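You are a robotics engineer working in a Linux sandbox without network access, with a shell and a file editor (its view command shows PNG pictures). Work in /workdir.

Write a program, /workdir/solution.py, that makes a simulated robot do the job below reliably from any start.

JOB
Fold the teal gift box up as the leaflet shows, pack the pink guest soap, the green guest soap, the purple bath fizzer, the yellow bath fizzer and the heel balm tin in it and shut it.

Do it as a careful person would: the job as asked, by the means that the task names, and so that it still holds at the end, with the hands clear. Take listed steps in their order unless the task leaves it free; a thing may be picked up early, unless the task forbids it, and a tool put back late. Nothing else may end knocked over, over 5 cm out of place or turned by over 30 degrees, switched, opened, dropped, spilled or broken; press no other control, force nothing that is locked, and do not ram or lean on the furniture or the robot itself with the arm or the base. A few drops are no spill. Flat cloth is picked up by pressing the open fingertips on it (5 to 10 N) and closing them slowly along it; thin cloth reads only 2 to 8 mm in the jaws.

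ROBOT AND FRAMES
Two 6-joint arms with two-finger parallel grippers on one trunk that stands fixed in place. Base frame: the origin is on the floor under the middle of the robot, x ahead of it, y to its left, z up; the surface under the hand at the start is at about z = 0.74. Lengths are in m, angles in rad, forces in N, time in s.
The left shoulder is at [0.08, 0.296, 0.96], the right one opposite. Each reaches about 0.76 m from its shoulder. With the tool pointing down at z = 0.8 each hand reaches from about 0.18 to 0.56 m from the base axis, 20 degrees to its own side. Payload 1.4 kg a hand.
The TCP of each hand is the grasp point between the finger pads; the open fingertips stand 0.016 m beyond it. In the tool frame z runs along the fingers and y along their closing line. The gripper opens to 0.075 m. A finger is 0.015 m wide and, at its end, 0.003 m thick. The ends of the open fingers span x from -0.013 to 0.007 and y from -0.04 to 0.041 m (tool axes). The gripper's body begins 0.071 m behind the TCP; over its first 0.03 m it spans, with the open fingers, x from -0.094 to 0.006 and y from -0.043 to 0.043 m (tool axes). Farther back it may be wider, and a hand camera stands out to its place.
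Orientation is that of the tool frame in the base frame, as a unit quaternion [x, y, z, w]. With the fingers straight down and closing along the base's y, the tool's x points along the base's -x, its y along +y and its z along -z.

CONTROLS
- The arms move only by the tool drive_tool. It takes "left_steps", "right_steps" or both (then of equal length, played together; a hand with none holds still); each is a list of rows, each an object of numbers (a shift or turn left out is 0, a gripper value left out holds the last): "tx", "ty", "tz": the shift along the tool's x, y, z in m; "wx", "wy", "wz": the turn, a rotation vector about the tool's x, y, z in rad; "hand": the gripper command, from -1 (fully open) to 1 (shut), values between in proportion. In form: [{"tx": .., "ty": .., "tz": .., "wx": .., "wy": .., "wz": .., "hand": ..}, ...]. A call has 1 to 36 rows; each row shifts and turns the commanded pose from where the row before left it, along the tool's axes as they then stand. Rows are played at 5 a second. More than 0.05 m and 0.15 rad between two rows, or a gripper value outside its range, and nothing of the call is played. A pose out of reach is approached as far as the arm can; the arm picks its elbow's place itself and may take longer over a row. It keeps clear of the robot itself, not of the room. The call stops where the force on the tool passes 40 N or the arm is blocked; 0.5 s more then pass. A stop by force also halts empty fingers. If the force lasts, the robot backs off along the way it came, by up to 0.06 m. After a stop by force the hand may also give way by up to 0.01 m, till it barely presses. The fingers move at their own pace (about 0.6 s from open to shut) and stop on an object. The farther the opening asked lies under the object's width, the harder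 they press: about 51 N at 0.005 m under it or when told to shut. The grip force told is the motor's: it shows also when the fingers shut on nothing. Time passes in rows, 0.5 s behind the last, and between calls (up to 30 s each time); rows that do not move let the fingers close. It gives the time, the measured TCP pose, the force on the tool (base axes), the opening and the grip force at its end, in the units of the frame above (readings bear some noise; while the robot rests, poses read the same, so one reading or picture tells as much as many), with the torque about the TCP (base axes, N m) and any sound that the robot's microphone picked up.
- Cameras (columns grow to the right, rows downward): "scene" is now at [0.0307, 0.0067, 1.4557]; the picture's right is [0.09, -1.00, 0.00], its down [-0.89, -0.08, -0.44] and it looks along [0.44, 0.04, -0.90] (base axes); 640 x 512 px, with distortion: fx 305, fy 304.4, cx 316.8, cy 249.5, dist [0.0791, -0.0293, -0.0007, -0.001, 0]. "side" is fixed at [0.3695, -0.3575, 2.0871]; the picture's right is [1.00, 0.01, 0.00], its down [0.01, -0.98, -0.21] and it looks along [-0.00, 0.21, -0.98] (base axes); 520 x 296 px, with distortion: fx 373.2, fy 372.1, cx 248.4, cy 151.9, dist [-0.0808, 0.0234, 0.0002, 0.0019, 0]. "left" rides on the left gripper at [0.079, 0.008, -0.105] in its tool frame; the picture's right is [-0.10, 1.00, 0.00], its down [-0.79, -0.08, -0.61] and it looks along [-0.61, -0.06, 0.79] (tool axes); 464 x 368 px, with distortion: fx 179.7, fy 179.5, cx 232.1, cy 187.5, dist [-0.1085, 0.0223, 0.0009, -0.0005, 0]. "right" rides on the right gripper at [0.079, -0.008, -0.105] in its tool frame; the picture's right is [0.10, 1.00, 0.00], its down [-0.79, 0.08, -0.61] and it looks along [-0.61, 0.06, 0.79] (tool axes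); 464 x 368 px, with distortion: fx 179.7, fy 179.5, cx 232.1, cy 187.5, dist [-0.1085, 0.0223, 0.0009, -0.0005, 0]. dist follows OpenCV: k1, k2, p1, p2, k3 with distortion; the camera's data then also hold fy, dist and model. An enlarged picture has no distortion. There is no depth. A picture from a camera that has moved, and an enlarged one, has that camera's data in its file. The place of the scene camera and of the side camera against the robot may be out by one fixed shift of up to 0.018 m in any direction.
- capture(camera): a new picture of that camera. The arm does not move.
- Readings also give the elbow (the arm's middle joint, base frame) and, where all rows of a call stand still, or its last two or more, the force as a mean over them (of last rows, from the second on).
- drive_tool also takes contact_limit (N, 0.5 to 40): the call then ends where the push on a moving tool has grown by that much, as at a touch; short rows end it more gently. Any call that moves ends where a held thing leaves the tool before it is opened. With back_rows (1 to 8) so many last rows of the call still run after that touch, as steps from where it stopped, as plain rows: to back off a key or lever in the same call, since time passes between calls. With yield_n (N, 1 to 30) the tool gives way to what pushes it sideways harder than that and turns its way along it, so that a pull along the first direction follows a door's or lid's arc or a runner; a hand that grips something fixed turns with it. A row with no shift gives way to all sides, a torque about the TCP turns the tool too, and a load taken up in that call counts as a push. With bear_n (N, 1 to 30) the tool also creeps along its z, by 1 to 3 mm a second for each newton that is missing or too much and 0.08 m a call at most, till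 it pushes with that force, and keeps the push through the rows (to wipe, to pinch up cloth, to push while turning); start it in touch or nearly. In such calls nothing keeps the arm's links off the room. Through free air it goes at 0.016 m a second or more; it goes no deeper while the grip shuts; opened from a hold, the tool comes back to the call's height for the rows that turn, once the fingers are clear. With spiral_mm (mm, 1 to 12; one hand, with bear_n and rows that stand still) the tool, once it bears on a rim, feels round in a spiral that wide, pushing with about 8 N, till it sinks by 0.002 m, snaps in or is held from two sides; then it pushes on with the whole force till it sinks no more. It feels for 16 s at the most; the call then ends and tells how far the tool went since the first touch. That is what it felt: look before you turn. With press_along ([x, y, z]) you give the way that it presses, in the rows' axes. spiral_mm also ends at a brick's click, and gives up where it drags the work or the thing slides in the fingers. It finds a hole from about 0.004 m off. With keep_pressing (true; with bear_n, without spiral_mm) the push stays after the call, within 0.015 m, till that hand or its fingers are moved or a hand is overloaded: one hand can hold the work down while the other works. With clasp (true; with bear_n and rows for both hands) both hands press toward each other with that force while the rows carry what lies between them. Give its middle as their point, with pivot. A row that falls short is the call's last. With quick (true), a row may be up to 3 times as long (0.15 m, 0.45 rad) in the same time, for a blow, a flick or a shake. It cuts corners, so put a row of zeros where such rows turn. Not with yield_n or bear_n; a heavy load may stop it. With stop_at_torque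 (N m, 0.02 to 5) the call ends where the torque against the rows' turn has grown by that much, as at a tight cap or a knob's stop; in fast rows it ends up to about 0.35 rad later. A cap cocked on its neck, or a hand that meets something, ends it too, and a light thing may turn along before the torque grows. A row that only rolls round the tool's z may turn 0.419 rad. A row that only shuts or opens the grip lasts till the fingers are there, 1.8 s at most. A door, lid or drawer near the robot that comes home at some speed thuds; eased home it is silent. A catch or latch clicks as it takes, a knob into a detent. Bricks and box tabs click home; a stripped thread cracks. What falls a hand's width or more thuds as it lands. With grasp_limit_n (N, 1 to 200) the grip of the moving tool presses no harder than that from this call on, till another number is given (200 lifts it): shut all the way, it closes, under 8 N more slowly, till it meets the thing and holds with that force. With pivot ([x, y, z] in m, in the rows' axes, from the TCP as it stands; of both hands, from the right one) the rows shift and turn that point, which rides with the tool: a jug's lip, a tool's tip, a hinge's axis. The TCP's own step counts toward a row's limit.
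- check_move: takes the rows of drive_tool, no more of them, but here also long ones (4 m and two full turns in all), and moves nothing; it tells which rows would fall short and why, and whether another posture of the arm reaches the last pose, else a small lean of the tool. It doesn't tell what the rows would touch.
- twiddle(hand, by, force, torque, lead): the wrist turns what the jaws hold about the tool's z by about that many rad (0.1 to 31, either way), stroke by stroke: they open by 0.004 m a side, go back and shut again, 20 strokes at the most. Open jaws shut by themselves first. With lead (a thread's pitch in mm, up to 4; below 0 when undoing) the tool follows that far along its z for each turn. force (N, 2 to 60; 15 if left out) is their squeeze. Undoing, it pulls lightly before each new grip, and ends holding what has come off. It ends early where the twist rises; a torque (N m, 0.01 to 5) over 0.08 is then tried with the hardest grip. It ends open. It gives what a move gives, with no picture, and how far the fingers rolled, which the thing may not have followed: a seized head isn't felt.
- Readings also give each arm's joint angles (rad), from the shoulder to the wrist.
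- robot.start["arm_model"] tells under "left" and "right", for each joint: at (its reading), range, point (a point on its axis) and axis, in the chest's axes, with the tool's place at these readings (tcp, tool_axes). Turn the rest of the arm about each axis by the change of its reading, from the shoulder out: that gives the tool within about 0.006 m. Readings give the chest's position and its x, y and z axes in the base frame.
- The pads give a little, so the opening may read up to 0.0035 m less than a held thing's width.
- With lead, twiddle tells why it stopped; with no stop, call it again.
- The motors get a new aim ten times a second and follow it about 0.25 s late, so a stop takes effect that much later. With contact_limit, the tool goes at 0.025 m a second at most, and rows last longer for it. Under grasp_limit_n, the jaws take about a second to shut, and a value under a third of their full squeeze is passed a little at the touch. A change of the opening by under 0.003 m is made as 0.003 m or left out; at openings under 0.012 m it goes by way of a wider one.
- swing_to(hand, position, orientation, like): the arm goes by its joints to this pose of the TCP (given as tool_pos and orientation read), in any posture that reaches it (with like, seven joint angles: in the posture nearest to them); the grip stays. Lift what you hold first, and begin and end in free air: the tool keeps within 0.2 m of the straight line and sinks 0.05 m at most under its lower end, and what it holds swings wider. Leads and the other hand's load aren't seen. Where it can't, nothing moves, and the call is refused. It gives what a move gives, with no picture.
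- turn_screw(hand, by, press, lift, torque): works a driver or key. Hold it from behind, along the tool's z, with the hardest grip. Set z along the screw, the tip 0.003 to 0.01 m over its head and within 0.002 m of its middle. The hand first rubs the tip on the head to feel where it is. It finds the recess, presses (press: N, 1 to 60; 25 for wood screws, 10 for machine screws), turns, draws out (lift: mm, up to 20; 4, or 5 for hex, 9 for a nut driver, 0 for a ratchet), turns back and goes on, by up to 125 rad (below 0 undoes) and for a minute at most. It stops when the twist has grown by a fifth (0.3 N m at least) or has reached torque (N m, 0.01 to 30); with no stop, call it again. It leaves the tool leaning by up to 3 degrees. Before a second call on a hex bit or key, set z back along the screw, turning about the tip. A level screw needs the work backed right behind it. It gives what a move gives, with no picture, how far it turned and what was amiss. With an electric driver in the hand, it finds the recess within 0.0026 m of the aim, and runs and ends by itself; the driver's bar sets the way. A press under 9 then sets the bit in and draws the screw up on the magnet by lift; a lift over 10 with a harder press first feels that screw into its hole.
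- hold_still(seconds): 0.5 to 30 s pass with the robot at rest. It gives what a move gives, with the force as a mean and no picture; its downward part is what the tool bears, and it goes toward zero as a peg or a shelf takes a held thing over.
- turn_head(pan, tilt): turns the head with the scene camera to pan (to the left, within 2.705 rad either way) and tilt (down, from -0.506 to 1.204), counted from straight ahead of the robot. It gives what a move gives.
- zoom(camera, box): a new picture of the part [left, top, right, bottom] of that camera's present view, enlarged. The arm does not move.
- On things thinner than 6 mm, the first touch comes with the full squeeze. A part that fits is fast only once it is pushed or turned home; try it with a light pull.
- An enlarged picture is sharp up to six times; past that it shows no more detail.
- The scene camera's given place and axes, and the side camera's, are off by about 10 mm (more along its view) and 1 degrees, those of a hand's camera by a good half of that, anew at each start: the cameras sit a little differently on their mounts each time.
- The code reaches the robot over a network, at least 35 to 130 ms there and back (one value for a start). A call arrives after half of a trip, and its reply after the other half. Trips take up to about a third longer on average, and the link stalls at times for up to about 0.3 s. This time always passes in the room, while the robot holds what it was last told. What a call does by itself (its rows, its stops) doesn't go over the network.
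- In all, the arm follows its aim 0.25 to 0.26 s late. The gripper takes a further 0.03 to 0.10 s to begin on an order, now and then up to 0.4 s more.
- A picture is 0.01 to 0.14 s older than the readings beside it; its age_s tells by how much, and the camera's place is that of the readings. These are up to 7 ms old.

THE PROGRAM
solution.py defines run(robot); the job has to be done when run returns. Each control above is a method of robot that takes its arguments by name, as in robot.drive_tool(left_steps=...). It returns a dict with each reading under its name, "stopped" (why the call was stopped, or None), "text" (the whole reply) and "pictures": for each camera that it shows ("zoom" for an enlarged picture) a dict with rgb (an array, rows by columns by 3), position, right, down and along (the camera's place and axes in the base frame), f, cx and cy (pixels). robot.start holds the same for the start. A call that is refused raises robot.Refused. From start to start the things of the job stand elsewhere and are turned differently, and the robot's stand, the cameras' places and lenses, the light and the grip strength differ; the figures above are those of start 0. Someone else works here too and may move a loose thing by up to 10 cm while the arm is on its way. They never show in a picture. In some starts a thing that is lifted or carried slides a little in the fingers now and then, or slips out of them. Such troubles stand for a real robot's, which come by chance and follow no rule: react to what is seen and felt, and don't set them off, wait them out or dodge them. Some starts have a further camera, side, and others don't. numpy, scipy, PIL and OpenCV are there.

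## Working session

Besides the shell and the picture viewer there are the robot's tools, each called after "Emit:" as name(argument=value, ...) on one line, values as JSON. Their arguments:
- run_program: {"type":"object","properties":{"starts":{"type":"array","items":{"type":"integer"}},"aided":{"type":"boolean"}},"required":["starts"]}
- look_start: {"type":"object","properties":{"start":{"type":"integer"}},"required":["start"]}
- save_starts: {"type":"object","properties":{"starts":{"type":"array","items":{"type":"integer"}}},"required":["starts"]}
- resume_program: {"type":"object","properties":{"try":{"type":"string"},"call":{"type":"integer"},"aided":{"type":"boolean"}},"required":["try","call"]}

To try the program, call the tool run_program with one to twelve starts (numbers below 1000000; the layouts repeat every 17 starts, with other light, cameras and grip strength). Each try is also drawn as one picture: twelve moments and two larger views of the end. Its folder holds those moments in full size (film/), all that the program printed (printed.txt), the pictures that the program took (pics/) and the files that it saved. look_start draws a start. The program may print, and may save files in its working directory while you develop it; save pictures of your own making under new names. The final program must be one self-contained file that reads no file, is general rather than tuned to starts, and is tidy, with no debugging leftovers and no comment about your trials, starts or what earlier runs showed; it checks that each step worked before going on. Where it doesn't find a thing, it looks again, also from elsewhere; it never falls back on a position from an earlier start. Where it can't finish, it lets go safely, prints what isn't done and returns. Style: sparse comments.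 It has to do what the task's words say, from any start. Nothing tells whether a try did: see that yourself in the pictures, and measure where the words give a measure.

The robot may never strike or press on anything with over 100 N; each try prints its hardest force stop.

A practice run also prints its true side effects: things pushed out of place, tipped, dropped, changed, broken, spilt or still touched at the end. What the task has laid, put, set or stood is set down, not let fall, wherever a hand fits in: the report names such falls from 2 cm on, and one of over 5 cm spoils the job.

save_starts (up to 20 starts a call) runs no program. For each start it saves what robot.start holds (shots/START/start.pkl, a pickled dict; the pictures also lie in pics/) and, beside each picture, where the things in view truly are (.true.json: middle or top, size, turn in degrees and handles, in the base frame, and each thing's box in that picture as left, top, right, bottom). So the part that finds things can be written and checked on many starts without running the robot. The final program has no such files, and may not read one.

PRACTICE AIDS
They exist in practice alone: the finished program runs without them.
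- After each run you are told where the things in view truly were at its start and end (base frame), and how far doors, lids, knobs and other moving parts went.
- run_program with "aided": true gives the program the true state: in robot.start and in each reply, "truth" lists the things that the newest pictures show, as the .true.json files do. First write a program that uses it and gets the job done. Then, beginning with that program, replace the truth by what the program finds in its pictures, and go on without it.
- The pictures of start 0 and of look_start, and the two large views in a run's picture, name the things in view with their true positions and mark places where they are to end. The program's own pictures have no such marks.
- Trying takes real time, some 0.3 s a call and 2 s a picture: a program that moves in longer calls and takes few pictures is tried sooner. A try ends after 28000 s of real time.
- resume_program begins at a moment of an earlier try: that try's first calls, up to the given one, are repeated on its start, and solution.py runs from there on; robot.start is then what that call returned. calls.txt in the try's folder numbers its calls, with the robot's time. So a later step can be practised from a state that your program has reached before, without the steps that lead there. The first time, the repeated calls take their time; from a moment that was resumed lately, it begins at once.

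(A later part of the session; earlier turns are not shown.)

Emit:
run_program(starts=[311,325,326,329,330,333,335,336,339,341], aided=true)

```text
start 311: the program ran to its end; ended at 1477 s after 747 calls; force stops 2, the hardest at 45 N; side effects: none; picture: runs/119_start311/film.png
truly, at the start (base frame, m): teal gift box middle [0.441, -0.243, 0.741], turned 174.0 degrees; pink guest soap middle [0.451, 0.084, 0.753], turned -82.0 degrees; teal gift box inside top [0.441, -0.245, 0.743], turned 174.0 degrees; green guest soap middle [0.54, 0.009, 0.753], turned -82.0 degrees; purple bath fizzer middle [0.458, 0.002, 0.753], turned -85.0 degrees; yellow bath fizzer middle [0.532, 0.091, 0.753], turned -85.0 degrees; heel balm tin middle [0.616, 0.059, 0.753], turned -85.0 degrees; teal gift box right front ear middle [0.336, -0.124, 0.741], turned to -0.0 degrees (shut 90.0, open 0.0); teal gift box right side middle [0.325, -0.231, 0.741], turned to 0.0 degrees (shut 90.0, open 0.0); teal gift box front wall middle [0.453, -0.136, 0.741], turned to -0.0 degrees (shut 90.0, open 0.0); teal gift box wall top middle [0.455, -0.108, 0.741], turned to -0.0 degrees (shut 90.0, open 0.0); teal gift box inner wall middle [0.458, -0.079, 0.741], turned to -0.0 degrees (shut 90.0, open 0.0); teal gift box right back ear middle [0.314, -0.337, 0.741], turned to 0.0 degrees (shut 90.0, open 0.0); teal gift box back wall middle [0.43, -0.35, 0.741], turned to -0.0 degrees (shut 90.0, open 0.0); teal gift box left front ear middle [0.569, -0.148, 0.741], turned to -0.0 degrees (shut 90.0, open 0.0); teal gift box left side middle [0.558, -0.255, 0.741], turned to 0.0 degrees (shut 90.0, open 0.0)
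truly, at the end (base frame, m): teal gift box middle [0.401, -0.147, 0.741], turned -180.0 degrees; pink guest soap middle [0.366, -0.115, 0.752], turned -91.0 degrees; teal gift box inside top [0.401, -0.148, 0.743], turned -180.0 degrees; green guest soap middle [0.44, -0.116, 0.761], turned -90.0 degrees; purple bath fizzer middle [0.394, -0.174, 0.752], turned 145.0 degrees; yellow bath fizzer middle [0.345, -0.167, 0.752], turned -24.0 degrees; heel balm tin middle [0.451, -0.171, 0.752], turned -86.0 degrees; soap tray middle [0.535, 0.053, 0.745], turned -85.0 degrees; teal gift box right back ear middle [0.338, -0.225, 0.767], turned to 89.5 degrees (shut 90.0, open 0.0); teal gift box back wall middle [0.401, -0.229, 0.767], turned to 88.2 degrees (shut 90.0, open 0.0); teal gift box wall top middle [0.4, -0.068, 0.792], turned to 91.4 degrees (shut 90.0, open 0.0); teal gift box left back ear middle [0.464, -0.225, 0.767], turned to 89.5 degrees (shut 90.0, open 0.0); teal gift box right front ear middle [0.338, -0.069, 0.767], turned to 89.6 degrees (shut 90.0, open 0.0); teal gift box front wall middle [0.4, -0.065, 0.767], turned to 89.4 degrees (shut 90.0, open 0.0); teal gift box inner wall middle [0.4, -0.072, 0.767], turned to 87.8 degrees (shut 90.0, open 0.0)
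truly, parts that move: teal gift box right front ear turns from 90 (shut) to 0 (open) degrees: -0 at the start, -5.9 to 149.4 on the way, 89.6 at the end; teal gift box right side turns from 90 (shut) to 0 (open) degrees: 0 at the start, 0 to 138.6 on the way, 89.6 at the end; teal gift box front wall turns from 90 (shut) to 0 (open) degrees: -0 at the start, -0.1 to 91 on the way, 89.4 at the end; teal gift box wall top turns from 90 (shut) to 0 (open) degrees: -0 at the start, -0.3 to 100.5 on the way, 91.4 at the end; teal gift box inner wall turns from 90 (shut) to 0 (open) degrees: -0 at the start, -1.6 to 108 on the way, 87.8 at the end; teal gift box right back ear turns from 90 (shut) to 0 (open) degrees: 0 at the start, -6 to 145.5 on the way, 89.5 at the end; teal gift box back wall turns from 90 (shut) to 0 (open) degrees: -0 at the start, -0.1 to 90.5 on the way, 88.2 at the end; teal gift box left front ear turns from 90 (shut) to 0 (open) degrees: -0 at the start, -15.2 to 147.6 on the way, 89.6 at the end
1@62 2@70 3@178 4@224 5@287 6@323 7@452 8@485 9@685 10@732 11@747

start 325: the program ran to its end; ended at 1005 s after 505 calls; force stops 1, the hardest at 41 N; side effects: none; picture: runs/119_start325/film.png
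truly, at the start (base frame, m): teal gift box middle [0.42, -0.166, 0.741], turned 169.0 degrees; pink guest soap middle [0.31, 0.17, 0.753], turned -87.0 degrees; teal gift box inside top [0.42, -0.167, 0.743], turned 169.0 degrees; green guest soap middle [0.392, 0.088, 0.753], turned -87.0 degrees; purple bath fizzer middle [0.31, 0.088, 0.753], turned -90.0 degrees; yellow bath fizzer middle [0.392, 0.17, 0.753], turned -90.0 degrees; heel balm tin middle [0.472, 0.13, 0.753], turned -90.0 degrees; soap tray middle [0.39, 0.13, 0.745], turned -90.0 degrees; teal gift box right side middle [0.305, -0.144, 0.741], turned to 0.0 degrees (shut 90.0, open 0.0); teal gift box right front ear middle [0.325, -0.039, 0.741], turned to -0.0 degrees (shut 90.0, open 0.0); teal gift box right back ear middle [0.286, -0.249, 0.741], turned to 0.0 degrees (shut 90.0, open 0.0); teal gift box front wall middle [0.44, -0.06, 0.741], turned to -0.0 degrees (shut 90.0, open 0.0); teal gift box wall top middle [0.445, -0.032, 0.741], turned to -0.0 degrees (shut 90.0, open 0.0); teal gift box inner wall middle [0.45, -0.004, 0.741], turned to -0.0 degrees (shut 90.0, open 0.0); teal gift box back wall middle [0.4, -0.271, 0.741], turned to -0.0 degrees (shut 90.0, open 0.0); yellow t-shirt middle [0.659, 0.349, 0.782], its own corners (two of the hem, then the upper outer ends) [[0.659, 0.423, 0.745], [0.673, 0.35, 0.745], [0.566, 0.296, 0.745], [0.744, 0.399, 0.745]], the middle of its top edge [0.65, 0.27, 0.751], 19% lying open
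truly, at the end (base frame, m): teal gift box middle [0.395, -0.094, 0.741], turned -180.0 degrees; pink guest soap middle [0.31, 0.17, 0.753], turned -87.0 degrees; teal gift box inside top [0.395, -0.095, 0.743], turned -180.0 degrees; green guest soap middle [0.392, 0.088, 0.753], turned -87.0 degrees; purple bath fizzer middle [0.4, -0.131, 0.752], turned 143.0 degrees; yellow bath fizzer middle [0.393, 0.074, 0.772], turned -90.0 degrees; heel balm tin middle [0.451, -0.123, 0.752], turned 92.0 degrees; teal gift box lid flap middle [0.396, -0.327, 0.895], turned to 58.8 degrees (shut 90.0, open 0.0); teal gift box lid middle [0.396, -0.272, 0.825], turned to 0.1 degrees (shut 90.0, open 0.0); teal gift box right lid wing middle [0.313, -0.263, 0.841], turned to 101.9 degrees (shut 90.0, open 0.0); teal gift box left lid wing middle [0.481, -0.261, 0.842], turned to 95.8 degrees (shut 90.0, open 0.0); soap tray middle [0.39, 0.13, 0.745], turned -90.0 degrees; teal gift box back wall middle [0.395, -0.195, 0.758], turned to 40.5 degrees (shut 90.0, open 0.0); teal gift box right back ear middle [0.332, -0.174, 0.767], turned to 85.7 degrees (shut 90.0, open 0.0); teal gift box left back ear middle [0.458, -0.173, 0.767], turned to 86.7 degrees (shut 90.0, open 0.0); yellow t-shirt middle [0.659, 0.349, 0.782], its own corners (two of the hem, then the upper outer ends) [[0.659, 0.423, 0.745], [0.673, 0.35, 0.745], [0.566, 0.296, 0.745], [0.744, 0.399, 0.745]], the middle of its top edge [0.65, 0.27, 0.751], 19% lying open
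truly, parts that move: teal gift box right side turns from 90 (shut) to 0 (open) degrees: 0 at the start, 0 to 142.2 on the way, 89.5 at the end; teal gift box right front ear turns from 90 (shut) to 0 (open) degrees: -0 at the start, -12.6 to 149.8 on the way, 89.6 at the end; teal gift box right back ear turns from 90 (shut) to 0 (open) degrees: 0 at the start, -12.8 to 147.9 on the way, 85.7 at the end; teal gift box front wall turns from 90 (shut) to 0 (open) degrees: -0 at the start, -0.1 to 90.8 on the way, 89.4 at the end; teal gift box wall top turns from 90 (shut) to 0 (open) degrees: -0 at the start, -0.6 to 95.1 on the way, 90.2 at the end; teal gift box inner wall turns from 90 (shut) to 0 (open) degrees: -0 at the start, -0.1 to 107.4 on the way, 89 at the end; teal gift box back wall turns from 90 (shut) to 0 (open) degrees: -0 at the start, -0.3 to 40.7 on the way, 40.5 at the end; teal gift box right lid wing turns from 90 (shut) to 0 (open) degrees: 0 at the start, 0 to 172 on the way, 101.9 at the end
1@62 2@63 3@160 4@200 5@224 6@256 7@386 8@411 GAVE UP 505 Stuck('the green guest soap is not in sight')

start 326: the program ran to its end; ended at 1293 s after 653 calls; force stops 2, the hardest at 40 N; side effects: gift soap green was dropped, not set down; gift soap pink was dropped, not set down; pink guest soap was let fall 6 cm into its place; green guest soap was let fall 5 cm into its place; picture: runs/119_start326/film.png
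truly, at the start (base frame, m): teal gift box middle [0.299, -0.21, 0.741], turned 177.0 degrees; pink guest soap middle [0.466, 0.097, 0.753], turned 99.0 degrees; teal gift box inside top [0.299, -0.212, 0.743], turned 177.0 degrees; green guest soap middle [0.376, 0.17, 0.753], turned 99.0 degrees; purple bath fizzer middle [0.458, 0.179, 0.753], turned 96.0 degrees; yellow bath fizzer middle [0.385, 0.089, 0.753], turned 96.0 degrees; heel balm tin middle [0.301, 0.12, 0.753], turned 96.0 degrees; teal gift box front wall middle [0.305, -0.103, 0.741], turned to -0.0 degrees (shut 90.0, open 0.0); teal gift box left front ear middle [0.422, -0.11, 0.741], turned to -0.0 degrees (shut 90.0, open 0.0); teal gift box left side middle [0.416, -0.217, 0.741], turned to 0.0 degrees (shut 90.0, open 0.0); teal gift box wall top middle [0.307, -0.074, 0.741], turned to -0.0 degrees (shut 90.0, open 0.0); teal gift box inner wall middle [0.309, -0.046, 0.741], turned to -0.0 degrees (shut 90.0, open 0.0); teal gift box left back ear middle [0.41, -0.324, 0.741], turned to 0.0 degrees (shut 90.0, open 0.0); teal gift box back wall middle [0.293, -0.317, 0.741], turned to -0.0 degrees (shut 90.0, open 0.0); teal gift box right front ear middle [0.189, -0.096, 0.741], turned to -0.0 degrees (shut 90.0, open 0.0); teal gift box right side middle [0.182, -0.203, 0.741], turned to 0.0 degrees (shut 90.0, open 0.0)
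truly, at the end (base frame, m): teal gift box middle [0.396, -0.089, 0.741], turned -179.0 degrees; pink guest soap middle [0.355, -0.065, 0.752], turned -171.0 degrees; teal gift box inside top [0.396, -0.09, 0.743], turned -179.0 degrees; green guest soap middle [0.429, -0.05, 0.752], turned 92.0 degrees; purple bath fizzer middle [0.398, -0.124, 0.752], turned 157.0 degrees; yellow bath fizzer middle [0.347, -0.115, 0.752], turned -88.0 degrees; heel balm tin middle [0.445, -0.113, 0.752], turned -130.0 degrees; soap tray middle [0.383, 0.129, 0.745], turned 96.0 degrees; yellow t-shirt middle [0.609, 0.349, 0.782], its own corners (two of the hem, then the upper outer ends) [[0.609, 0.423, 0.745], [0.623, 0.35, 0.745], [0.516, 0.296, 0.745], [0.694, 0.399, 0.745]], the middle of its top edge [0.6, 0.27, 0.751], 19% lying open; small washing basket middle [0.61, 0.35, 0.782], turned 180.0 degrees; teal gift box wall top middle [0.395, -0.01, 0.792], turned to 92.2 degrees (shut 90.0, open 0.0); teal gift box right front ear middle [0.333, -0.011, 0.767], turned to 89.6 degrees (shut 90.0, open 0.0); teal gift box front wall middle [0.395, -0.007, 0.767], turned to 89.4 degrees (shut 90.0, open 0.0); teal gift box inner wall middle [0.396, -0.014, 0.767], turned to 87.0 degrees (shut 90.0, open 0.0); teal gift box lid flap middle [0.396, -0.018, 0.765], turned to 85.0 degrees (shut 90.0, open 0.0); teal gift box left front ear middle [0.458, -0.009, 0.767], turned to 89.6 degrees (shut 90.0, open 0.0)
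truly, parts that move: teal gift box front wall turns from 90 (shut) to 0 (open) degrees: -0 at the start, -0.1 to 90.6 on the way, 89.4 at the end; teal gift box left front ear turns from 90 (shut) to 0 (open) degrees: -0 at the start, -7.6 to 148.2 on the way, 89.6 at the end; teal gift box left side turns from 90 (shut) to 0 (open) degrees: 0 at the start, 0 to 139.8 on the way, 90.4 at the end; teal gift box wall top turns from 90 (shut) to 0 (open) degrees: -0 at the start, -0.4 to 97.2 on the way, 92.2 at the end; teal gift box inner wall turns from 90 (shut) to 0 (open) degrees: -0 at the start, -0 to 109.6 on the way, 87 at the end; teal gift box left back ear turns from 90 (shut) to 0 (open) degrees: 0 at the start, -7.8 to 147.9 on the way, 89.5 at the end; teal gift box back wall turns from 90 (shut) to 0 (open) degrees: -0 at the start, -0.8 to 90.5 on the way, 87.7 at the end; teal gift box right front ear turns from 90 (shut) to 0 (open) degrees: -0 at the start, -19 to 149.7 on the way, 89.6 at the end
1@62 2@63 3@142 4@189 5@208 6@289 7@453 8@481 9@603 10@651 11@653

start 329: the program ran to its end; ended at 1420 s after 705 calls; force stops 1, the hardest at 40 N; side effects: none; picture: runs/119_start329/film.png
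truly, at the start (base frame, m): teal gift box middle [0.485, -0.113, 0.741], turned -159.0 degrees; pink guest soap middle [0.41, 0.22, 0.753], turned -87.0 degrees; teal gift box inside top [0.486, -0.114, 0.743], turned -159.0 degrees; green guest soap middle [0.492, 0.138, 0.753], turned -87.0 degrees; purple bath fizzer middle [0.41, 0.138, 0.753], turned -90.0 degrees; yellow bath fizzer middle [0.492, 0.22, 0.753], turned -90.0 degrees; heel balm tin middle [0.572, 0.18, 0.753], turned -90.0 degrees; teal gift box right front ear middle [0.337, -0.055, 0.741], turned to -0.0 degrees (shut 90.0, open 0.0); teal gift box right side middle [0.376, -0.155, 0.741], turned to 0.0 degrees (shut 90.0, open 0.0); teal gift box wall top middle [0.436, 0.014, 0.741], turned to -0.0 degrees (shut 90.0, open 0.0); teal gift box inner wall middle [0.425, 0.04, 0.741], turned to -0.0 degrees (shut 90.0, open 0.0); teal gift box front wall middle [0.446, -0.013, 0.741], turned to -0.0 degrees (shut 90.0, open 0.0); teal gift box right back ear middle [0.415, -0.255, 0.741], turned to 0.0 degrees (shut 90.0, open 0.0); teal gift box left front ear middle [0.555, 0.03, 0.741], turned to -0.0 degrees (shut 90.0, open 0.0); teal gift box back wall middle [0.524, -0.213, 0.741], turned to -0.0 degrees (shut 90.0, open 0.0); soap tray middle [0.49, 0.18, 0.745], turned -90.0 degrees
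truly, at the end (base frame, m): teal gift box middle [0.401, -0.083, 0.741], turned 178.0 degrees; pink guest soap middle [0.366, -0.053, 0.752], turned -91.0 degrees; teal gift box inside top [0.401, -0.085, 0.743], turned 178.0 degrees; green guest soap middle [0.436, -0.049, 0.752], turned 90.0 degrees; purple bath fizzer middle [0.402, -0.118, 0.752], turned -28.0 degrees; yellow bath fizzer middle [0.352, -0.107, 0.752], turned -58.0 degrees; heel balm tin middle [0.45, -0.108, 0.752], turned -88.0 degrees; soap tray middle [0.494, 0.184, 0.745], turned -87.0 degrees; teal gift box right front ear middle [0.342, -0.002, 0.767], turned to 89.6 degrees (shut 90.0, open 0.0); teal gift box wall top middle [0.404, -0.005, 0.792], turned to 92.5 degrees (shut 90.0, open 0.0); teal gift box front wall middle [0.404, -0.001, 0.767], turned to 89.5 degrees (shut 90.0, open 0.0); teal gift box inner wall middle [0.404, -0.008, 0.767], turned to 86.7 degrees (shut 90.0, open 0.0); teal gift box lid flap middle [0.404, -0.013, 0.765], turned to 85.0 degrees (shut 90.0, open 0.0); teal gift box left front ear middle [0.466, -0.007, 0.767], turned to 89.6 degrees (shut 90.0, open 0.0)
truly, parts that move: teal gift box right front ear turns from 90 (shut) to 0 (open) degrees: -0 at the start, -8.1 to 150.7 on the way, 89.6 at the end; teal gift box right side turns from 90 (shut) to 0 (open) degrees: 0 at the start, 0 to 140.1 on the way, 89.7 at the end; teal gift box wall top turns from 90 (shut) to 0 (open) degrees: -0 at the start, -0.5 to 98.1 on the way, 92.5 at the end; teal gift box inner wall turns from 90 (shut) to 0 (open) degrees: -0 at the start, -0 to 110.4 on the way, 86.7 at the end; teal gift box front wall turns from 90 (shut) to 0 (open) degrees: -0 at the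 start, -0.1 to 91 on the way, 89.5 at the end; teal gift box right back ear turns from 90 (shut) to 0 (open) degrees: 0 at the start, -8.3 to 148.1 on the way, 89.5 at the end; teal gift box left front ear turns from 90 (shut) to 0 (open) degrees: -0 at the start, -12.5 to 150.4 on the way, 89.6 at the end; teal gift box back wall turns from 90 (shut) to 0 (open) degrees: -0 at the start, -0.5 to 90.5 on the way, 87.7 at the end
1@62 2@63 3@192 4@241 5@267 6@324 7@452 8@478 9@655 10@703 11@705

start 330: the program ran to its end; ended at 1282 s after 683 calls; force stops 0; side effects: green guest soap was let fall 4 cm into its place; picture: runs/119_start330/film.png
truly, at the start (base frame, m): teal gift box middle [0.474, -0.176, 0.741], turned -172.0 degrees; pink guest soap middle [0.41, 0.22, 0.753], turned -87.0 degrees; teal gift box inside top [0.474, -0.177, 0.743], turned -172.0 degrees; green guest soap middle [0.492, 0.138, 0.753], turned -87.0 degrees; purple bath fizzer middle [0.41, 0.138, 0.753], turned -90.0 degrees; yellow bath fizzer middle [0.492, 0.22, 0.753], turned -90.0 degrees; heel balm tin middle [0.572, 0.18, 0.753], turned -90.0 degrees; teal gift box right front ear middle [0.342, -0.087, 0.741], turned to -0.0 degrees (shut 90.0, open 0.0); soap tray middle [0.49, 0.18, 0.745], turned -90.0 degrees; teal gift box right side middle [0.358, -0.193, 0.741], turned to 0.0 degrees (shut 90.0, open 0.0); teal gift box inner wall middle [0.449, -0.013, 0.741], turned to -0.0 degrees (shut 90.0, open 0.0); teal gift box wall top middle [0.454, -0.041, 0.741], turned to -0.0 degrees (shut 90.0, open 0.0); teal gift box front wall middle [0.458, -0.069, 0.741], turned to -0.0 degrees (shut 90.0, open 0.0); teal gift box right back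 ear middle [0.374, -0.298, 0.741], turned to 0.0 degrees (shut 90.0, open 0.0); teal gift box left front ear middle [0.574, -0.052, 0.741], turned to -0.0 degrees (shut 90.0, open 0.0); teal gift box back wall middle [0.49, -0.282, 0.741], turned to -0.0 degrees (shut 90.0, open 0.0)
truly, at the end (base frame, m): teal gift box middle [0.394, -0.088, 0.741], turned -178.0 degrees; pink guest soap middle [0.356, -0.061, 0.752], turned -88.0 degrees; teal gift box inside top [0.394, -0.089, 0.743], turned -178.0 degrees; green guest soap middle [0.431, -0.058, 0.761], turned 91.0 degrees; purple bath fizzer middle [0.392, -0.122, 0.752], turned -84.0 degrees; yellow bath fizzer middle [0.35, -0.118, 0.752], turned 140.0 degrees; heel balm tin middle [0.447, -0.113, 0.752], turned -108.0 degrees; soap tray middle [0.488, 0.179, 0.745], turned -91.0 degrees; teal gift box wall top middle [0.392, -0.009, 0.792], turned to 92.2 degrees (shut 90.0, open 0.0); teal gift box right front ear middle [0.33, -0.011, 0.767], turned to 89.6 degrees (shut 90.0, open 0.0); teal gift box front wall middle [0.392, -0.006, 0.767], turned to 89.4 degrees (shut 90.0, open 0.0); teal gift box inner wall middle [0.392, -0.013, 0.767], turned to 87.0 degrees (shut 90.0, open 0.0); teal gift box lid flap middle [0.392, -0.017, 0.765], turned to 85.0 degrees (shut 90.0, open 0.0); teal gift box left front ear middle [0.454, -0.007, 0.767], turned to 89.6 degrees (shut 90.0, open 0.0); teal gift box right back ear middle [0.333, -0.168, 0.767], turned to 89.5 degrees (shut 90.0, open 0.0)
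truly, parts that move: teal gift box right front ear turns from 90 (shut) to 0 (open) degrees: -0 at the start, -3.3 to 149.5 on the way, 89.6 at the end; teal gift box right side turns from 90 (shut) to 0 (open) degrees: 0 at the start, 0 to 137.1 on the way, 89.7 at the end; teal gift box inner wall turns from 90 (shut) to 0 (open) degrees: -0 at the start, -0 to 107.9 on the way, 87 at the end; teal gift box wall top turns from 90 (shut) to 0 (open) degrees: -0 at the start, -1.3 to 97.1 on the way, 92.2 at the end; teal gift box front wall turns from 90 (shut) to 0 (open) degrees: -0 at the start, -0.1 to 91.2 on the way, 89.4 at the end; teal gift box right back ear turns from 90 (shut) to 0 (open) degrees: 0 at the start, -3.4 to 150.1 on the way, 89.5 at the end; teal gift box left front ear turns from 90 (shut) to 0 (open) degrees: -0 at the start, -13.9 to 149.5 on the way, 89.6 at the end; teal gift box back wall turns from 90 (shut) to 0 (open) degrees: -0 at the start, -0.6 to 90.5 on the way, 87.7 at the end
1@62 2@63 3@159 4@212 5@231 6@266 7@401 8@427 9@632 10@681 11@683

start 333: the program ran to its end; ended at 894 s after 452 calls; force stops 0; side effects: gift balm was dropped, not set down; heel balm tin was let fall 7 cm into its place; picture: runs/119_start333/film.png
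truly, at the start (base frame, m): teal gift box middle [0.466, -0.238, 0.741], turned -172.0 degrees; pink guest soap middle [0.394, 0.106, 0.753], turned -85.0 degrees; teal gift box inside top [0.466, -0.24, 0.743], turned -172.0 degrees; green guest soap middle [0.479, 0.027, 0.753], turned -85.0 degrees; purple bath fizzer middle [0.397, 0.024, 0.753], turned -88.0 degrees; yellow bath fizzer middle [0.475, 0.109, 0.753], turned -88.0 degrees; heel balm tin middle [0.557, 0.072, 0.753], turned -88.0 degrees; teal gift box right side middle [0.35, -0.254, 0.741], turned to 0.0 degrees (shut 90.0, open 0.0); teal gift box right front ear middle [0.335, -0.148, 0.741], turned to -0.0 degrees (shut 90.0, open 0.0); teal gift box front wall middle [0.451, -0.132, 0.741], turned to -0.0 degrees (shut 90.0, open 0.0); teal gift box right back ear middle [0.365, -0.36, 0.741], turned to 0.0 degrees (shut 90.0, open 0.0); teal gift box wall top middle [0.447, -0.103, 0.741], turned to -0.0 degrees (shut 90.0, open 0.0); teal gift box inner wall middle [0.443, -0.075, 0.741], turned to -0.0 degrees (shut 90.0, open 0.0); teal gift box back wall middle [0.481, -0.344, 0.741], turned to -0.0 degrees (shut 90.0, open 0.0); teal gift box left side middle [0.582, -0.221, 0.741], turned to 0.0 degrees (shut 90.0, open 0.0); teal gift box left front ear middle [0.567, -0.115, 0.741], turned to -0.0 degrees (shut 90.0, open 0.0)
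truly, at the end (base frame, m): teal gift box middle [0.397, -0.093, 0.741], turned 180.0 degrees; pink guest soap middle [0.379, 0.136, 0.753], turned -85.0 degrees; teal gift box inside top [0.397, -0.094, 0.743], turned 180.0 degrees; green guest soap middle [0.464, 0.057, 0.753], turned -85.0 degrees; purple bath fizzer middle [0.382, 0.053, 0.753], turned -88.0 degrees; yellow bath fizzer middle [0.461, 0.139, 0.753], turned -88.0 degrees; heel balm tin middle [0.608, -0.042, 0.749], turned -108.0 degrees; teal gift box lid flap middle [0.396, -0.326, 0.895], turned to 58.4 degrees (shut 90.0, open 0.0); teal gift box lid middle [0.397, -0.271, 0.825], turned to 0.2 degrees (shut 90.0, open 0.0); teal gift box right lid wing middle [0.314, -0.261, 0.841], turned to 102.0 degrees (shut 90.0, open 0.0); teal gift box left lid wing middle [0.481, -0.261, 0.842], turned to 96.2 degrees (shut 90.0, open 0.0); teal gift box back wall middle [0.397, -0.194, 0.758], turned to 40.6 degrees (shut 90.0, open 0.0); teal gift box right back ear middle [0.334, -0.173, 0.767], turned to 86.5 degrees (shut 90.0, open 0.0); teal gift box left back ear middle [0.46, -0.173, 0.767], turned to 85.9 degrees (shut 90.0, open 0.0); soap tray middle [0.461, 0.097, 0.745], turned -88.0 degrees; teal gift box right side middle [0.305, -0.093, 0.767], turned to 89.7 degrees (shut 90.0, open 0.0)
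truly, parts that move: teal gift box right side turns from 90 (shut) to 0 (open) degrees: 0 at the start, 0 to 141.1 on the way, 89.7 at the end; teal gift box right front ear turns from 90 (shut) to 0 (open) degrees: -0 at the start, -10.1 to 150.3 on the way, 89.6 at the end; teal gift box front wall turns from 90 (shut) to 0 (open) degrees: -0 at the start, -0.1 to 90.4 on the way, 89.4 at the end; teal gift box right back ear turns from 90 (shut) to 0 (open) degrees: 0 at the start, -10.3 to 149.3 on the way, 86.5 at the end; teal gift box wall top turns from 90 (shut) to 0 (open) degrees: -0 at the start, -0.6 to 97.2 on the way, 91.9 at the end; teal gift box inner wall turns from 90 (shut) to 0 (open) degrees: -0 at the start, -0 to 107.6 on the way, 87.3 at the end; teal gift box back wall turns from 90 (shut) to 0 (open) degrees: -0 at the start, -0.2 to 40.7 on the way, 40.6 at the end; teal gift box left side turns from 90 (shut) to 0 (open) degrees: 0 at the start, 0 to 146.3 on the way, 89.6 at the end
1@62 2@70 3@174 4@219 5@238 6@274 7@410 8@435 GAVE UP 452 Stuck('the heel balm tin is out of reach')

start 335: the program ran to its end; ended at 1361 s after 704 calls; force stops 0; side effects: green guest soap was let fall 5 cm into its place; picture: runs/119_start335/film.png
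truly, at the start (base frame, m): teal gift box middle [0.471, -0.276, 0.741], turned 179.0 degrees; pink guest soap middle [0.41, 0.12, 0.753], turned -87.0 degrees; teal gift box inside top [0.471, -0.278, 0.743], turned 179.0 degrees; green guest soap middle [0.492, 0.038, 0.753], turned -87.0 degrees; purple bath fizzer middle [0.41, 0.038, 0.753], turned -90.0 degrees; yellow bath fizzer middle [0.492, 0.12, 0.753], turned -90.0 degrees; heel balm tin middle [0.572, 0.08, 0.753], turned -90.0 degrees; teal gift box right front ear middle [0.356, -0.167, 0.741], turned to -0.0 degrees (shut 90.0, open 0.0); teal gift box right side middle [0.354, -0.275, 0.741], turned to 0.0 degrees (shut 90.0, open 0.0); teal gift box wall top middle [0.473, -0.14, 0.741], turned to -0.0 degrees (shut 90.0, open 0.0); teal gift box front wall middle [0.473, -0.169, 0.741], turned to -0.0 degrees (shut 90.0, open 0.0); teal gift box inner wall middle [0.474, -0.112, 0.741], turned to -0.0 degrees (shut 90.0, open 0.0); teal gift box right back ear middle [0.352, -0.381, 0.741], turned to 0.0 degrees (shut 90.0, open 0.0); teal gift box back wall middle [0.469, -0.384, 0.741], turned to -0.0 degrees (shut 90.0, open 0.0); teal gift box left front ear middle [0.59, -0.171, 0.741], turned to -0.0 degrees (shut 90.0, open 0.0); soap tray middle [0.49, 0.08, 0.745], turned -90.0 degrees
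truly, at the end (base frame, m): teal gift box middle [0.396, -0.085, 0.741], turned -178.0 degrees; pink guest soap middle [0.357, -0.058, 0.752], turned 92.0 degrees; green guest soap middle [0.423, -0.055, 0.752], turned -87.0 degrees; purple bath fizzer middle [0.39, -0.117, 0.752], turned 96.0 degrees; yellow bath fizzer middle [0.339, -0.111, 0.752], turned 121.0 degrees; heel balm tin middle [0.447, -0.111, 0.752], turned -84.0 degrees; soap tray middle [0.485, 0.098, 0.745], turned -90.0 degrees; teal gift box wall top middle [0.393, -0.006, 0.792], turned to 92.7 degrees (shut 90.0, open 0.0); teal gift box right front ear middle [0.331, -0.009, 0.767], turned to 89.6 degrees (shut 90.0, open 0.0); teal gift box front wall middle [0.393, -0.003, 0.767], turned to 89.5 degrees (shut 90.0, open 0.0); teal gift box inner wall middle [0.394, -0.01, 0.767], turned to 86.5 degrees (shut 90.0, open 0.0); teal gift box lid flap middle [0.394, -0.015, 0.765], turned to 85.1 degrees (shut 90.0, open 0.0); teal gift box right back ear middle [0.336, -0.165, 0.767], turned to 89.5 degrees (shut 90.0, open 0.0); teal gift box left front ear middle [0.455, -0.004, 0.767], turned to 89.6 degrees (shut 90.0, open 0.0); teal gift box back wall middle [0.399, -0.167, 0.767], turned to 87.8 degrees (shut 90.0, open 0.0)
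truly, parts that move: teal gift box right front ear turns from 90 (shut) to 0 (open) degrees: -0 at the start, -11.7 to 150 on the way, 89.6 at the end; teal gift box right side turns from 90 (shut) to 0 (open) degrees: 0 at the start, 0 to 142 on the way, 89.7 at the end; teal gift box wall top turns from 90 (shut) to 0 (open) degrees: -0 at the start, -0.4 to 96 on the way, 92.7 at the end; teal gift box front wall turns from 90 (shut) to 0 (open) degrees: -0 at the start, -0.1 to 91 on the way, 89.5 at the end; teal gift box inner wall turns from 90 (shut) to 0 (open) degrees: -0 at the start, -0 to 102.5 on the way, 86.5 at the end; teal gift box right back ear turns from 90 (shut) to 0 (open) degrees: 0 at the start, -11.9 to 149.4 on the way, 89.5 at the end; teal gift box back wall turns from 90 (shut) to 0 (open) degrees: -0 at the start, -0.4 to 90.5 on the way, 87.8 at the end; teal gift box left front ear turns from 90 (shut) to 0 (open) degrees: -0 at the start, -11.5 to 149.3 on the way, 89.6 at the end
1@62 2@70 3@168 4@214 5@233 6@266 7@432 8@458 9@655 10@702 11@704

start 336: the program ran to its end; ended at 1359 s after 682 calls; force stops 0; side effects: none; picture: runs/119_start336/film.png
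truly, at the start (base frame, m): teal gift box middle [0.317, -0.194, 0.741], turned -158.0 degrees; pink guest soap middle [0.26, 0.17, 0.753], turned -87.0 degrees; teal gift box inside top [0.318, -0.196, 0.743], turned -158.0 degrees; green guest soap middle [0.342, 0.088, 0.753], turned -87.0 degrees; purple bath fizzer middle [0.26, 0.088, 0.753], turned -90.0 degrees; yellow bath fizzer middle [0.342, 0.17, 0.753], turned -90.0 degrees; heel balm tin middle [0.422, 0.13, 0.753], turned -90.0 degrees; soap tray middle [0.34, 0.13, 0.745], turned -90.0 degrees; teal gift box front wall middle [0.276, -0.095, 0.741], turned to -0.0 degrees (shut 90.0, open 0.0); teal gift box wall top middle [0.265, -0.068, 0.741], turned to -0.0 degrees (shut 90.0, open 0.0); teal gift box inner wall middle [0.255, -0.042, 0.741], turned to -0.0 degrees (shut 90.0, open 0.0); teal gift box left front ear middle [0.385, -0.05, 0.741], turned to -0.0 degrees (shut 90.0, open 0.0); teal gift box left side middle [0.425, -0.15, 0.741], turned to 0.0 degrees (shut 90.0, open 0.0); teal gift box right front ear middle [0.168, -0.139, 0.741], turned to -0.0 degrees (shut 90.0, open 0.0); teal gift box right side middle [0.209, -0.238, 0.741], turned to 0.0 degrees (shut 90.0, open 0.0); teal gift box back wall middle [0.358, -0.293, 0.741], turned to -0.0 degrees (shut 90.0, open 0.0)
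truly, at the end (base frame, m): teal gift box middle [0.407, -0.085, 0.741], turned 179.0 degrees; pink guest soap middle [0.373, -0.056, 0.752], turned -90.0 degrees; teal gift box inside top [0.407, -0.086, 0.743], turned 179.0 degrees; green guest soap middle [0.443, -0.061, 0.752], turned -91.0 degrees; purple bath fizzer middle [0.404, -0.122, 0.752], turned -54.0 degrees; yellow bath fizzer middle [0.351, -0.107, 0.752], turned 108.0 degrees; heel balm tin middle [0.454, -0.112, 0.752], turned -20.0 degrees; soap tray middle [0.34, 0.13, 0.745], turned -90.0 degrees; yellow t-shirt middle [0.609, 0.349, 0.782], its own corners (two of the hem, then the upper outer ends) [[0.609, 0.423, 0.745], [0.623, 0.35, 0.745], [0.516, 0.296, 0.745], [0.694, 0.399, 0.745]], the middle of its top edge [0.6, 0.27, 0.751], 19% lying open; small washing basket middle [0.61, 0.35, 0.782], turned 180.0 degrees; teal gift box wall top middle [0.408, -0.006, 0.792], turned to 91.2 degrees (shut 90.0, open 0.0); teal gift box front wall middle [0.408, -0.003, 0.767], turned to 89.5 degrees (shut 90.0, open 0.0); teal gift box inner wall middle [0.408, -0.01, 0.767], turned to 88.1 degrees (shut 90.0, open 0.0); teal gift box lid flap middle [0.408, -0.015, 0.765], turned to 84.9 degrees (shut 90.0, open 0.0)
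truly, parts that move: teal gift box front wall turns from 90 (shut) to 0 (open) degrees: -0 at the start, -0.2 to 90.4 on the way, 89.5 at the end; teal gift box wall top turns from 90 (shut) to 0 (open) degrees: -0 at the start, -1.3 to 96.2 on the way, 91.2 at the end; teal gift box inner wall turns from 90 (shut) to 0 (open) degrees: -0 at the start, -0 to 108.1 on the way, 88.1 at the end; teal gift box left front ear turns from 90 (shut) to 0 (open) degrees: -0 at the start, -11.8 to 148.4 on the way, 89.6 at the end; teal gift box left side turns from 90 (shut) to 0 (open) degrees: 0 at the start, 0 to 141.8 on the way, 91 at the end; teal gift box right front ear turns from 90 (shut) to 0 (open) degrees: -0 at the start, -12.7 to 150.1 on the way, 89.6 at the end; teal gift box right side turns from 90 (shut) to 0 (open) degrees: 0 at the start, 0 to 142.4 on the way, 89.5 at the end; teal gift box back wall turns from 90 (shut) to 0 (open) degrees: -0 at the start, -0.8 to 90.5 on the way, 86.6 at the end
1@62 2@63 3@169 4@222 5@240 6@276 7@413 8@439 9@620 10@680 11@682

start 339: the program ran to its end; ended at 1345 s after 690 calls; force stops 0; side effects: gift soap green was dropped, not set down; green guest soap was let fall 5 cm into its place; picture: runs/119_start339/film.png
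truly, at the start (base frame, m): teal gift box middle [0.395, -0.282, 0.741], turned 162.0 degrees; pink guest soap middle [0.309, 0.174, 0.753], turned -89.0 degrees; teal gift box inside top [0.395, -0.284, 0.743], turned 162.0 degrees; green guest soap middle [0.388, 0.089, 0.753], turned -89.0 degrees; purple bath fizzer middle [0.306, 0.093, 0.753], turned -92.0 degrees; yellow bath fizzer middle [0.391, 0.171, 0.753], turned -92.0 degrees; heel balm tin middle [0.469, 0.128, 0.753], turned -92.0 degrees; soap tray middle [0.388, 0.131, 0.745], turned -92.0 degrees; teal gift box right front ear middle [0.316, -0.144, 0.741], turned to -0.0 degrees (shut 90.0, open 0.0); teal gift box right side middle [0.284, -0.247, 0.741], turned to 0.0 degrees (shut 90.0, open 0.0); teal gift box front wall middle [0.428, -0.18, 0.741], turned to -0.0 degrees (shut 90.0, open 0.0); teal gift box wall top middle [0.437, -0.152, 0.741], turned to -0.0 degrees (shut 90.0, open 0.0); teal gift box inner wall middle [0.445, -0.125, 0.741], turned to -0.0 degrees (shut 90.0, open 0.0); teal gift box right back ear middle [0.251, -0.348, 0.741], turned to 0.0 degrees (shut 90.0, open 0.0); teal gift box back wall middle [0.363, -0.384, 0.741], turned to -0.0 degrees (shut 90.0, open 0.0); teal gift box left front ear middle [0.539, -0.215, 0.741], turned to -0.0 degrees (shut 90.0, open 0.0)
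truly, at the end (base frame, m): teal gift box middle [0.4, -0.089, 0.741], turned -179.0 degrees; pink guest soap middle [0.36, -0.062, 0.752], turned 91.0 degrees; teal gift box inside top [0.4, -0.09, 0.743], turned -179.0 degrees; green guest soap middle [0.429, -0.056, 0.752], turned 104.0 degrees; purple bath fizzer middle [0.395, -0.122, 0.752], turned -60.0 degrees; yellow bath fizzer middle [0.352, -0.118, 0.752], turned -40.0 degrees; heel balm tin middle [0.45, -0.115, 0.752], turned 62.0 degrees; soap tray middle [0.384, 0.138, 0.745], turned -92.0 degrees; yellow t-shirt middle [0.659, 0.349, 0.782], its own corners (two of the hem, then the upper outer ends) [[0.659, 0.423, 0.745], [0.673, 0.35, 0.745], [0.566, 0.296, 0.745], [0.744, 0.399, 0.745]], the middle of its top edge [0.65, 0.27, 0.751], 19% lying open; small washing basket middle [0.66, 0.35, 0.782], turned 180.0 degrees; teal gift box wall top middle [0.399, -0.01, 0.792], turned to 91.2 degrees (shut 90.0, open 0.0); teal gift box right front ear middle [0.336, -0.011, 0.767], turned to 89.6 degrees (shut 90.0, open 0.0); teal gift box front wall middle [0.398, -0.007, 0.767], turned to 89.4 degrees (shut 90.0, open 0.0); teal gift box inner wall middle [0.399, -0.014, 0.767], turned to 88.0 degrees (shut 90.0, open 0.0); teal gift box lid flap middle [0.399, -0.018, 0.767], turned to 85.7 degrees (shut 90.0, open 0.0); teal gift box right back ear middle [0.337, -0.168, 0.767], turned to 89.5 degrees (shut 90.0, open 0.0)
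truly, parts that move: teal gift box right front ear turns from 90 (shut) to 0 (open) degrees: -0 at the start, -6.7 to 149.5 on the way, 89.6 at the end; teal gift box right side turns from 90 (shut) to 0 (open) degrees: 0 at the start, 0 to 139.1 on the way, 89.6 at the end; teal gift box front wall turns from 90 (shut) to 0 (open) degrees: -0 at the start, -0.5 to 90.9 on the way, 89.4 at the end; teal gift box wall top turns from 90 (shut) to 0 (open) degrees: -0 at the start, -0.9 to 96.1 on the way, 91.2 at the end; teal gift box inner wall turns from 90 (shut) to 0 (open) degrees: -0 at the start, -0 to 108 on the way, 88 at the end; teal gift box right back ear turns from 90 (shut) to 0 (open) degrees: 0 at the start, -6.7 to 149.2 on the way, 89.5 at the end; teal gift box back wall turns from 90 (shut) to 0 (open) degrees: -0 at the start, -1.4 to 90.5 on the way, 87.7 at the end; teal gift box left front ear turns from 90 (shut) to 0 (open) degrees: -0 at the start, -12.6 to 147.5 on the way, 89.6 at the end
1@62 2@63 3@183 4@236 5@255 6@287 7@446 8@470 9@641 10@688 11@690

start 341: the program ran to its end; ended at 1387 s after 720 calls; force stops 2, the hardest at 46 N; side effects: gift tray was pushed out of place; green guest soap was let fall 5 cm into its place; picture: runs/119_start341/film.png
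truly, at the start (base frame, m): teal gift box middle [0.427, -0.32, 0.741], turned 178.0 degrees; pink guest soap middle [0.6, -0.019, 0.753], turned 95.0 degrees; teal gift box inside top [0.427, -0.322, 0.743], turned 178.0 degrees; green guest soap middle [0.516, 0.061, 0.753], turned 95.0 degrees; purple bath fizzer middle [0.598, 0.063, 0.753], turned 92.0 degrees; yellow bath fizzer middle [0.518, -0.021, 0.753], turned 92.0 degrees; heel balm tin middle [0.437, 0.017, 0.753], turned 92.0 degrees; teal gift box right side middle [0.31, -0.315, 0.741], turned to 0.0 degrees (shut 90.0, open 0.0); teal gift box right front ear middle [0.315, -0.208, 0.741], turned to -0.0 degrees (shut 90.0, open 0.0); teal gift box front wall middle [0.432, -0.213, 0.741], turned to -0.0 degrees (shut 90.0, open 0.0); teal gift box wall top middle [0.433, -0.184, 0.741], turned to -0.0 degrees (shut 90.0, open 0.0); teal gift box inner wall middle [0.434, -0.156, 0.741], turned to -0.0 degrees (shut 90.0, open 0.0); teal gift box right back ear middle [0.306, -0.422, 0.741], turned to 0.0 degrees (shut 90.0, open 0.0); teal gift box back wall middle [0.423, -0.427, 0.741], turned to -0.0 degrees (shut 90.0, open 0.0); soap tray middle [0.519, 0.019, 0.745], turned 92.0 degrees; teal gift box left side middle [0.544, -0.325, 0.741], turned to 0.0 degrees (shut 90.0, open 0.0)
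truly, at the end (base frame, m): teal gift box middle [0.4, -0.096, 0.741], turned 179.0 degrees; pink guest soap middle [0.539, 0.054, 0.753], turned 93.0 degrees; teal gift box inside top [0.4, -0.098, 0.743], turned 179.0 degrees; green guest soap middle [0.434, -0.048, 0.761], turned -89.0 degrees; purple bath fizzer middle [0.397, -0.131, 0.752], turned 136.0 degrees; yellow bath fizzer middle [0.349, -0.121, 0.752], turned -76.0 degrees; heel balm tin middle [0.445, -0.117, 0.752], turned 149.0 degrees; teal gift box lid flap middle [0.398, -0.331, 0.893], turned to 58.6 degrees (shut 90.0, open 0.0); teal gift box right lid wing middle [0.313, -0.265, 0.84], turned to 95.1 degrees (shut 90.0, open 0.0); teal gift box lid middle [0.398, -0.276, 0.823], turned to -0.1 degrees (shut 90.0, open 0.0); teal gift box left lid wing middle [0.481, -0.267, 0.84], turned to 101.7 degrees (shut 90.0, open 0.0); soap tray middle [0.46, 0.093, 0.745], turned 90.0 degrees; teal gift box back wall middle [0.399, -0.197, 0.758], turned to 39.9 degrees (shut 90.0, open 0.0); teal gift box right back ear middle [0.336, -0.176, 0.767], turned to 85.7 degrees (shut 90.0, open 0.0); teal gift box left back ear middle [0.462, -0.177, 0.767], turned to 86.5 degrees (shut 90.0, open 0.0); teal gift box wall top middle [0.401, -0.018, 0.792], turned to 90.9 degrees (shut 90.0, open 0.0)
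truly, parts that move: teal gift box right side turns from 90 (shut) to 0 (open) degrees: 0 at the start, 0 to 143.9 on the way, 89.5 at the end; teal gift box right front ear turns from 90 (shut) to 0 (open) degrees: -0 at the start, -16.8 to 148.6 on the way, 89.6 at the end; teal gift box front wall turns from 90 (shut) to 0 (open) degrees: -0 at the start, -0.1 to 90.6 on the way, 89.4 at the end; teal gift box wall top turns from 90 (shut) to 0 (open) degrees: -0 at the start, -0.2 to 99.1 on the way, 90.9 at the end; teal gift box inner wall turns from 90 (shut) to 0 (open) degrees: -0 at the start, -0 to 108.8 on the way, 88.3 at the end; teal gift box right back ear turns from 90 (shut) to 0 (open) degrees: 0 at the start, -17.1 to 147.4 on the way, 85.7 at the end; teal gift box back wall turns from 90 (shut) to 0 (open) degrees: -0 at the start, -1.4 to 40.8 on the way, 39.9 at the end; teal gift box left side turns from 90 (shut) to 0 (open) degrees: 0 at the start, 0 to 144 on the way, 90.2 at the end
1@62 2@69 3@165 4@206 5@233 6@291 7@438 8@462 GAVE UP 720 Stuck('the pink guest soap is not well in the box')
```

```bash
cd /workdir; for s in 325 341; do echo == $s; sed -n '/MARK 8/,$p' runs/119_start$s/trace.txt | grep -E "SPOTS|GRASP|DROP|stopped" | awk '/GRASP/{if(p){print; p=0} else {p=1; l=$0}; next} {if(p){print l; p=0}; print}' | sed -E 's/^ +//; s/ \(left hand\).*(passed|left the|blocked).*/ \1/' | cut -c1-175 | tail -$([ $s = 325 ] && echo 7 || echo 36); done
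```

```text
== 325
DROP pur -59,86,78
SPOTS hee 57,-29@-46/56,-29,12t180 | pur -58,107@-1/-60,106,9t180 | yel 2,267@-1/-3,264,13t0 | gre 0,184@2/-3,182,13t0 | pin -82,268@2/-85,264,13t0
GRASP pur bearing -90 lean 18 jaws 60 aside 5 at -60,107
SPOTS hee 57,-29@-46/56,-29,12t180 | pur 7,-38@-1/5,-37,12t180 | yel 2,267@-1/-3,264,13t0 | gre 0,184@2/-3,182,13t0 | pin -82,268@2/-85,264,13t0
GRASP yel bearing -30 lean 18 jaws 60 aside 0 at 1,264
DROP yel 1,160,43
SPOTS hee 57,-29@-46/56,-29,12t180 | pur 6,-38@-1/5,-37,12t180 | yel 10,173@-1/-2,168,32t0 | gre 0,184@2/-3,182,13t0 | pin -82,268@2/-85,264,13t0
== 341
GRASP hee bearing -30 lean 26 jaws 62 aside 0 at -27,190
DROP hee -13,106,78
SPOTS hee -9,108@-1/-14,107,20t0 | pur 138,232@18/134,233,13t0 | yel 55,150@-1/52,150,13t0 | gre 56,232@-1/52,232,13t0 | pin 138,150@3/134,151,13t0
GRASP hee bearing -90 lean 26 jaws 62 aside 5 at -18,95
SPOTS hee 43,-21@-0/43,-20,12t0 | pur 138,235@-0/135,233,13t0 | yel 56,152@-0/54,151,13t0 | gre 56,234@3/53,233,13t0 | pin 138,152@3/136,152,13t0
GRASP pur bearing -30 lean 18 jaws 60 aside 0 at 136,231
DROP pur 136,207,43
SPOTS hee 43,-21@-0/43,-20,12t0 | pur 137,212@-0/133,212,13t0 | yel 56,152@-0/54,151,13t0 | gre 56,234@3/53,233,13t0 | pin 138,152@3/136,152,13t0
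GRASP pur bearing -75 lean 18 jaws 60 aside 0 at 135,207
SPOTS hee 45,-20@-0/45,-20,12t0 | pur -2,-36@-0/-2,-35,12t0 | yel 56,152@-0/54,151,13t0 | gre 56,234@-0/53,233,13t0 | pin 139,152@3/136,152,13t0
GRASP yel bearing -30 lean 18 jaws 60 aside 0 at 55,150
DROP yel 39,110,78
SPOTS hee 45,-20@-0/45,-20,12t0 | pur -2,-36@-0/-2,-35,12t0 | yel 36,119@-0/33,119,18t16 | gre 56,234@-0/53,233,13t0 | pin 138,152@3/136,152,13t0
GRASP yel bearing -75 lean 18 jaws 60 aside 0 at 36,119
SPOTS hee 45,-20@-0/45,-20,12t0 | pur -2,-36@-0/-2,-35,12t0 | yel 3,203@14/0,201,13t0 | gre 56,234@-0/53,233,13t0 | pin 138,152@3/136,152,13t0
GRASP yel bearing -0 lean 18 jaws 60 aside 0 at 2,202
SPOTS hee 45,-20@-0/45,-20,12t0 | pur -3,-35@-27/-2,-35,12t0 | yel -50,-26@-0/-51,-26,12t0 | gre 56,234@3/53,233,13t0 | pin 138,152@3/136,152,13t0
GRASP gre bearing -0 lean 22 jaws 56 aside 0 at 56,234
DROP gre 40,53,78
SPOTS hee 45,-20@-0/45,-20,12t0 | pur -3,-35@-27/-2,-35,12t0 | yel -50,-26@-0/-51,-26,12t0 | gre 52,38@8E/44,39,21t90 | pin 138,152@3/136,152,13t0
GRASP gre bearing -81 lean 22 jaws 74 aside 0 at 40,24
SPOTS hee 45,-20@-0/44,-20,12t0 | pur -3,-36@-0/-3,-35,12t0 | yel -50,-26@-0/-52,-26,12t0 | gre 43,43@-0E/35,44,21t90 | pin 138,152@3/135,152,13t0
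GRASP gre bearing -90 lean 22 jaws 74 aside 0 at 29,27
SPOTS hee 45,-20@-0/44,-20,12t0 | pur -4,-35@-0/-3,-35,12t0 | yel -50,-26@-0/-52,-26,12t0 | gre 42,46@-4E/34,47,21t90 | pin 138,152@3/135,152,13t0
GRASP gre bearing -94 lean 22 jaws 74 aside 0 at 28,32
SPOTS hee 45,-20@-0/44,-20,12t0 | pur -3,-35@-27/-3,-35,12t0 | yel -50,-26@-0/-52,-26,12t0 | gre 41,42@-0E/34,43,21t90 | pin 138,152@3/135,152,13t0
GRASP gre bearing -90 lean 22 jaws 74 aside 0 at 28,26
SPOTS hee 45,-20@-0/44,-20,12t0 | pur -3,-36@-0/-3,-35,12t0 | yel -50,-26@-0/-52,-26,12t0 | gre 41,44@-3E/34,45,21t90 | pin 137,152@4/135,152,13t0
GRASP gre bearing -93 lean 22 jaws 74 aside 0 at 27,27
SPOTS hee 45,-20@-0/44,-20,12t0 | pur -3,-35@-27/-3,-35,12t0 | yel -50,-26@-0/-52,-26,12t0 | gre 41,48@-3E/34,48,21t90 | pin 138,152@4/135,152,13t0
GRASP gre bearing -92 lean 22 jaws 74 aside 0 at 28,31
SPOTS hee 45,-20@-0/44,-20,12t0 | pur -3,-36@-0/-3,-35,12t0 | yel -50,-26@-0/-52,-26,12t0 | gre 42,47@-3E/34,48,21t90 | pin 138,152@3/135,152,13t0
GRASP gre bearing -93 lean 22 jaws 74 aside 0 at 29,32
SPOTS hee 45,-20@-1/44,-20,12t0 | pur -3,-35@-27/-3,-35,12t0 | yel -50,-26@-1/-52,-26,12t0 | gre 39,44@-2E/31,45,21t90 | pin 139,151@3/135,152,13t0
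GRASP gre bearing -92 lean 22 jaws 74 aside 0 at 26,27
SPOTS hee 45,-20@-1/45,-20,12t0 | pur -3,-35@-27/-2,-35,12t0 | yel -50,-26@-1/-51,-26,12t0 | gre 40,48@-4E/33,49,21t90 | pin 138,151@3/136,152,13t0
```

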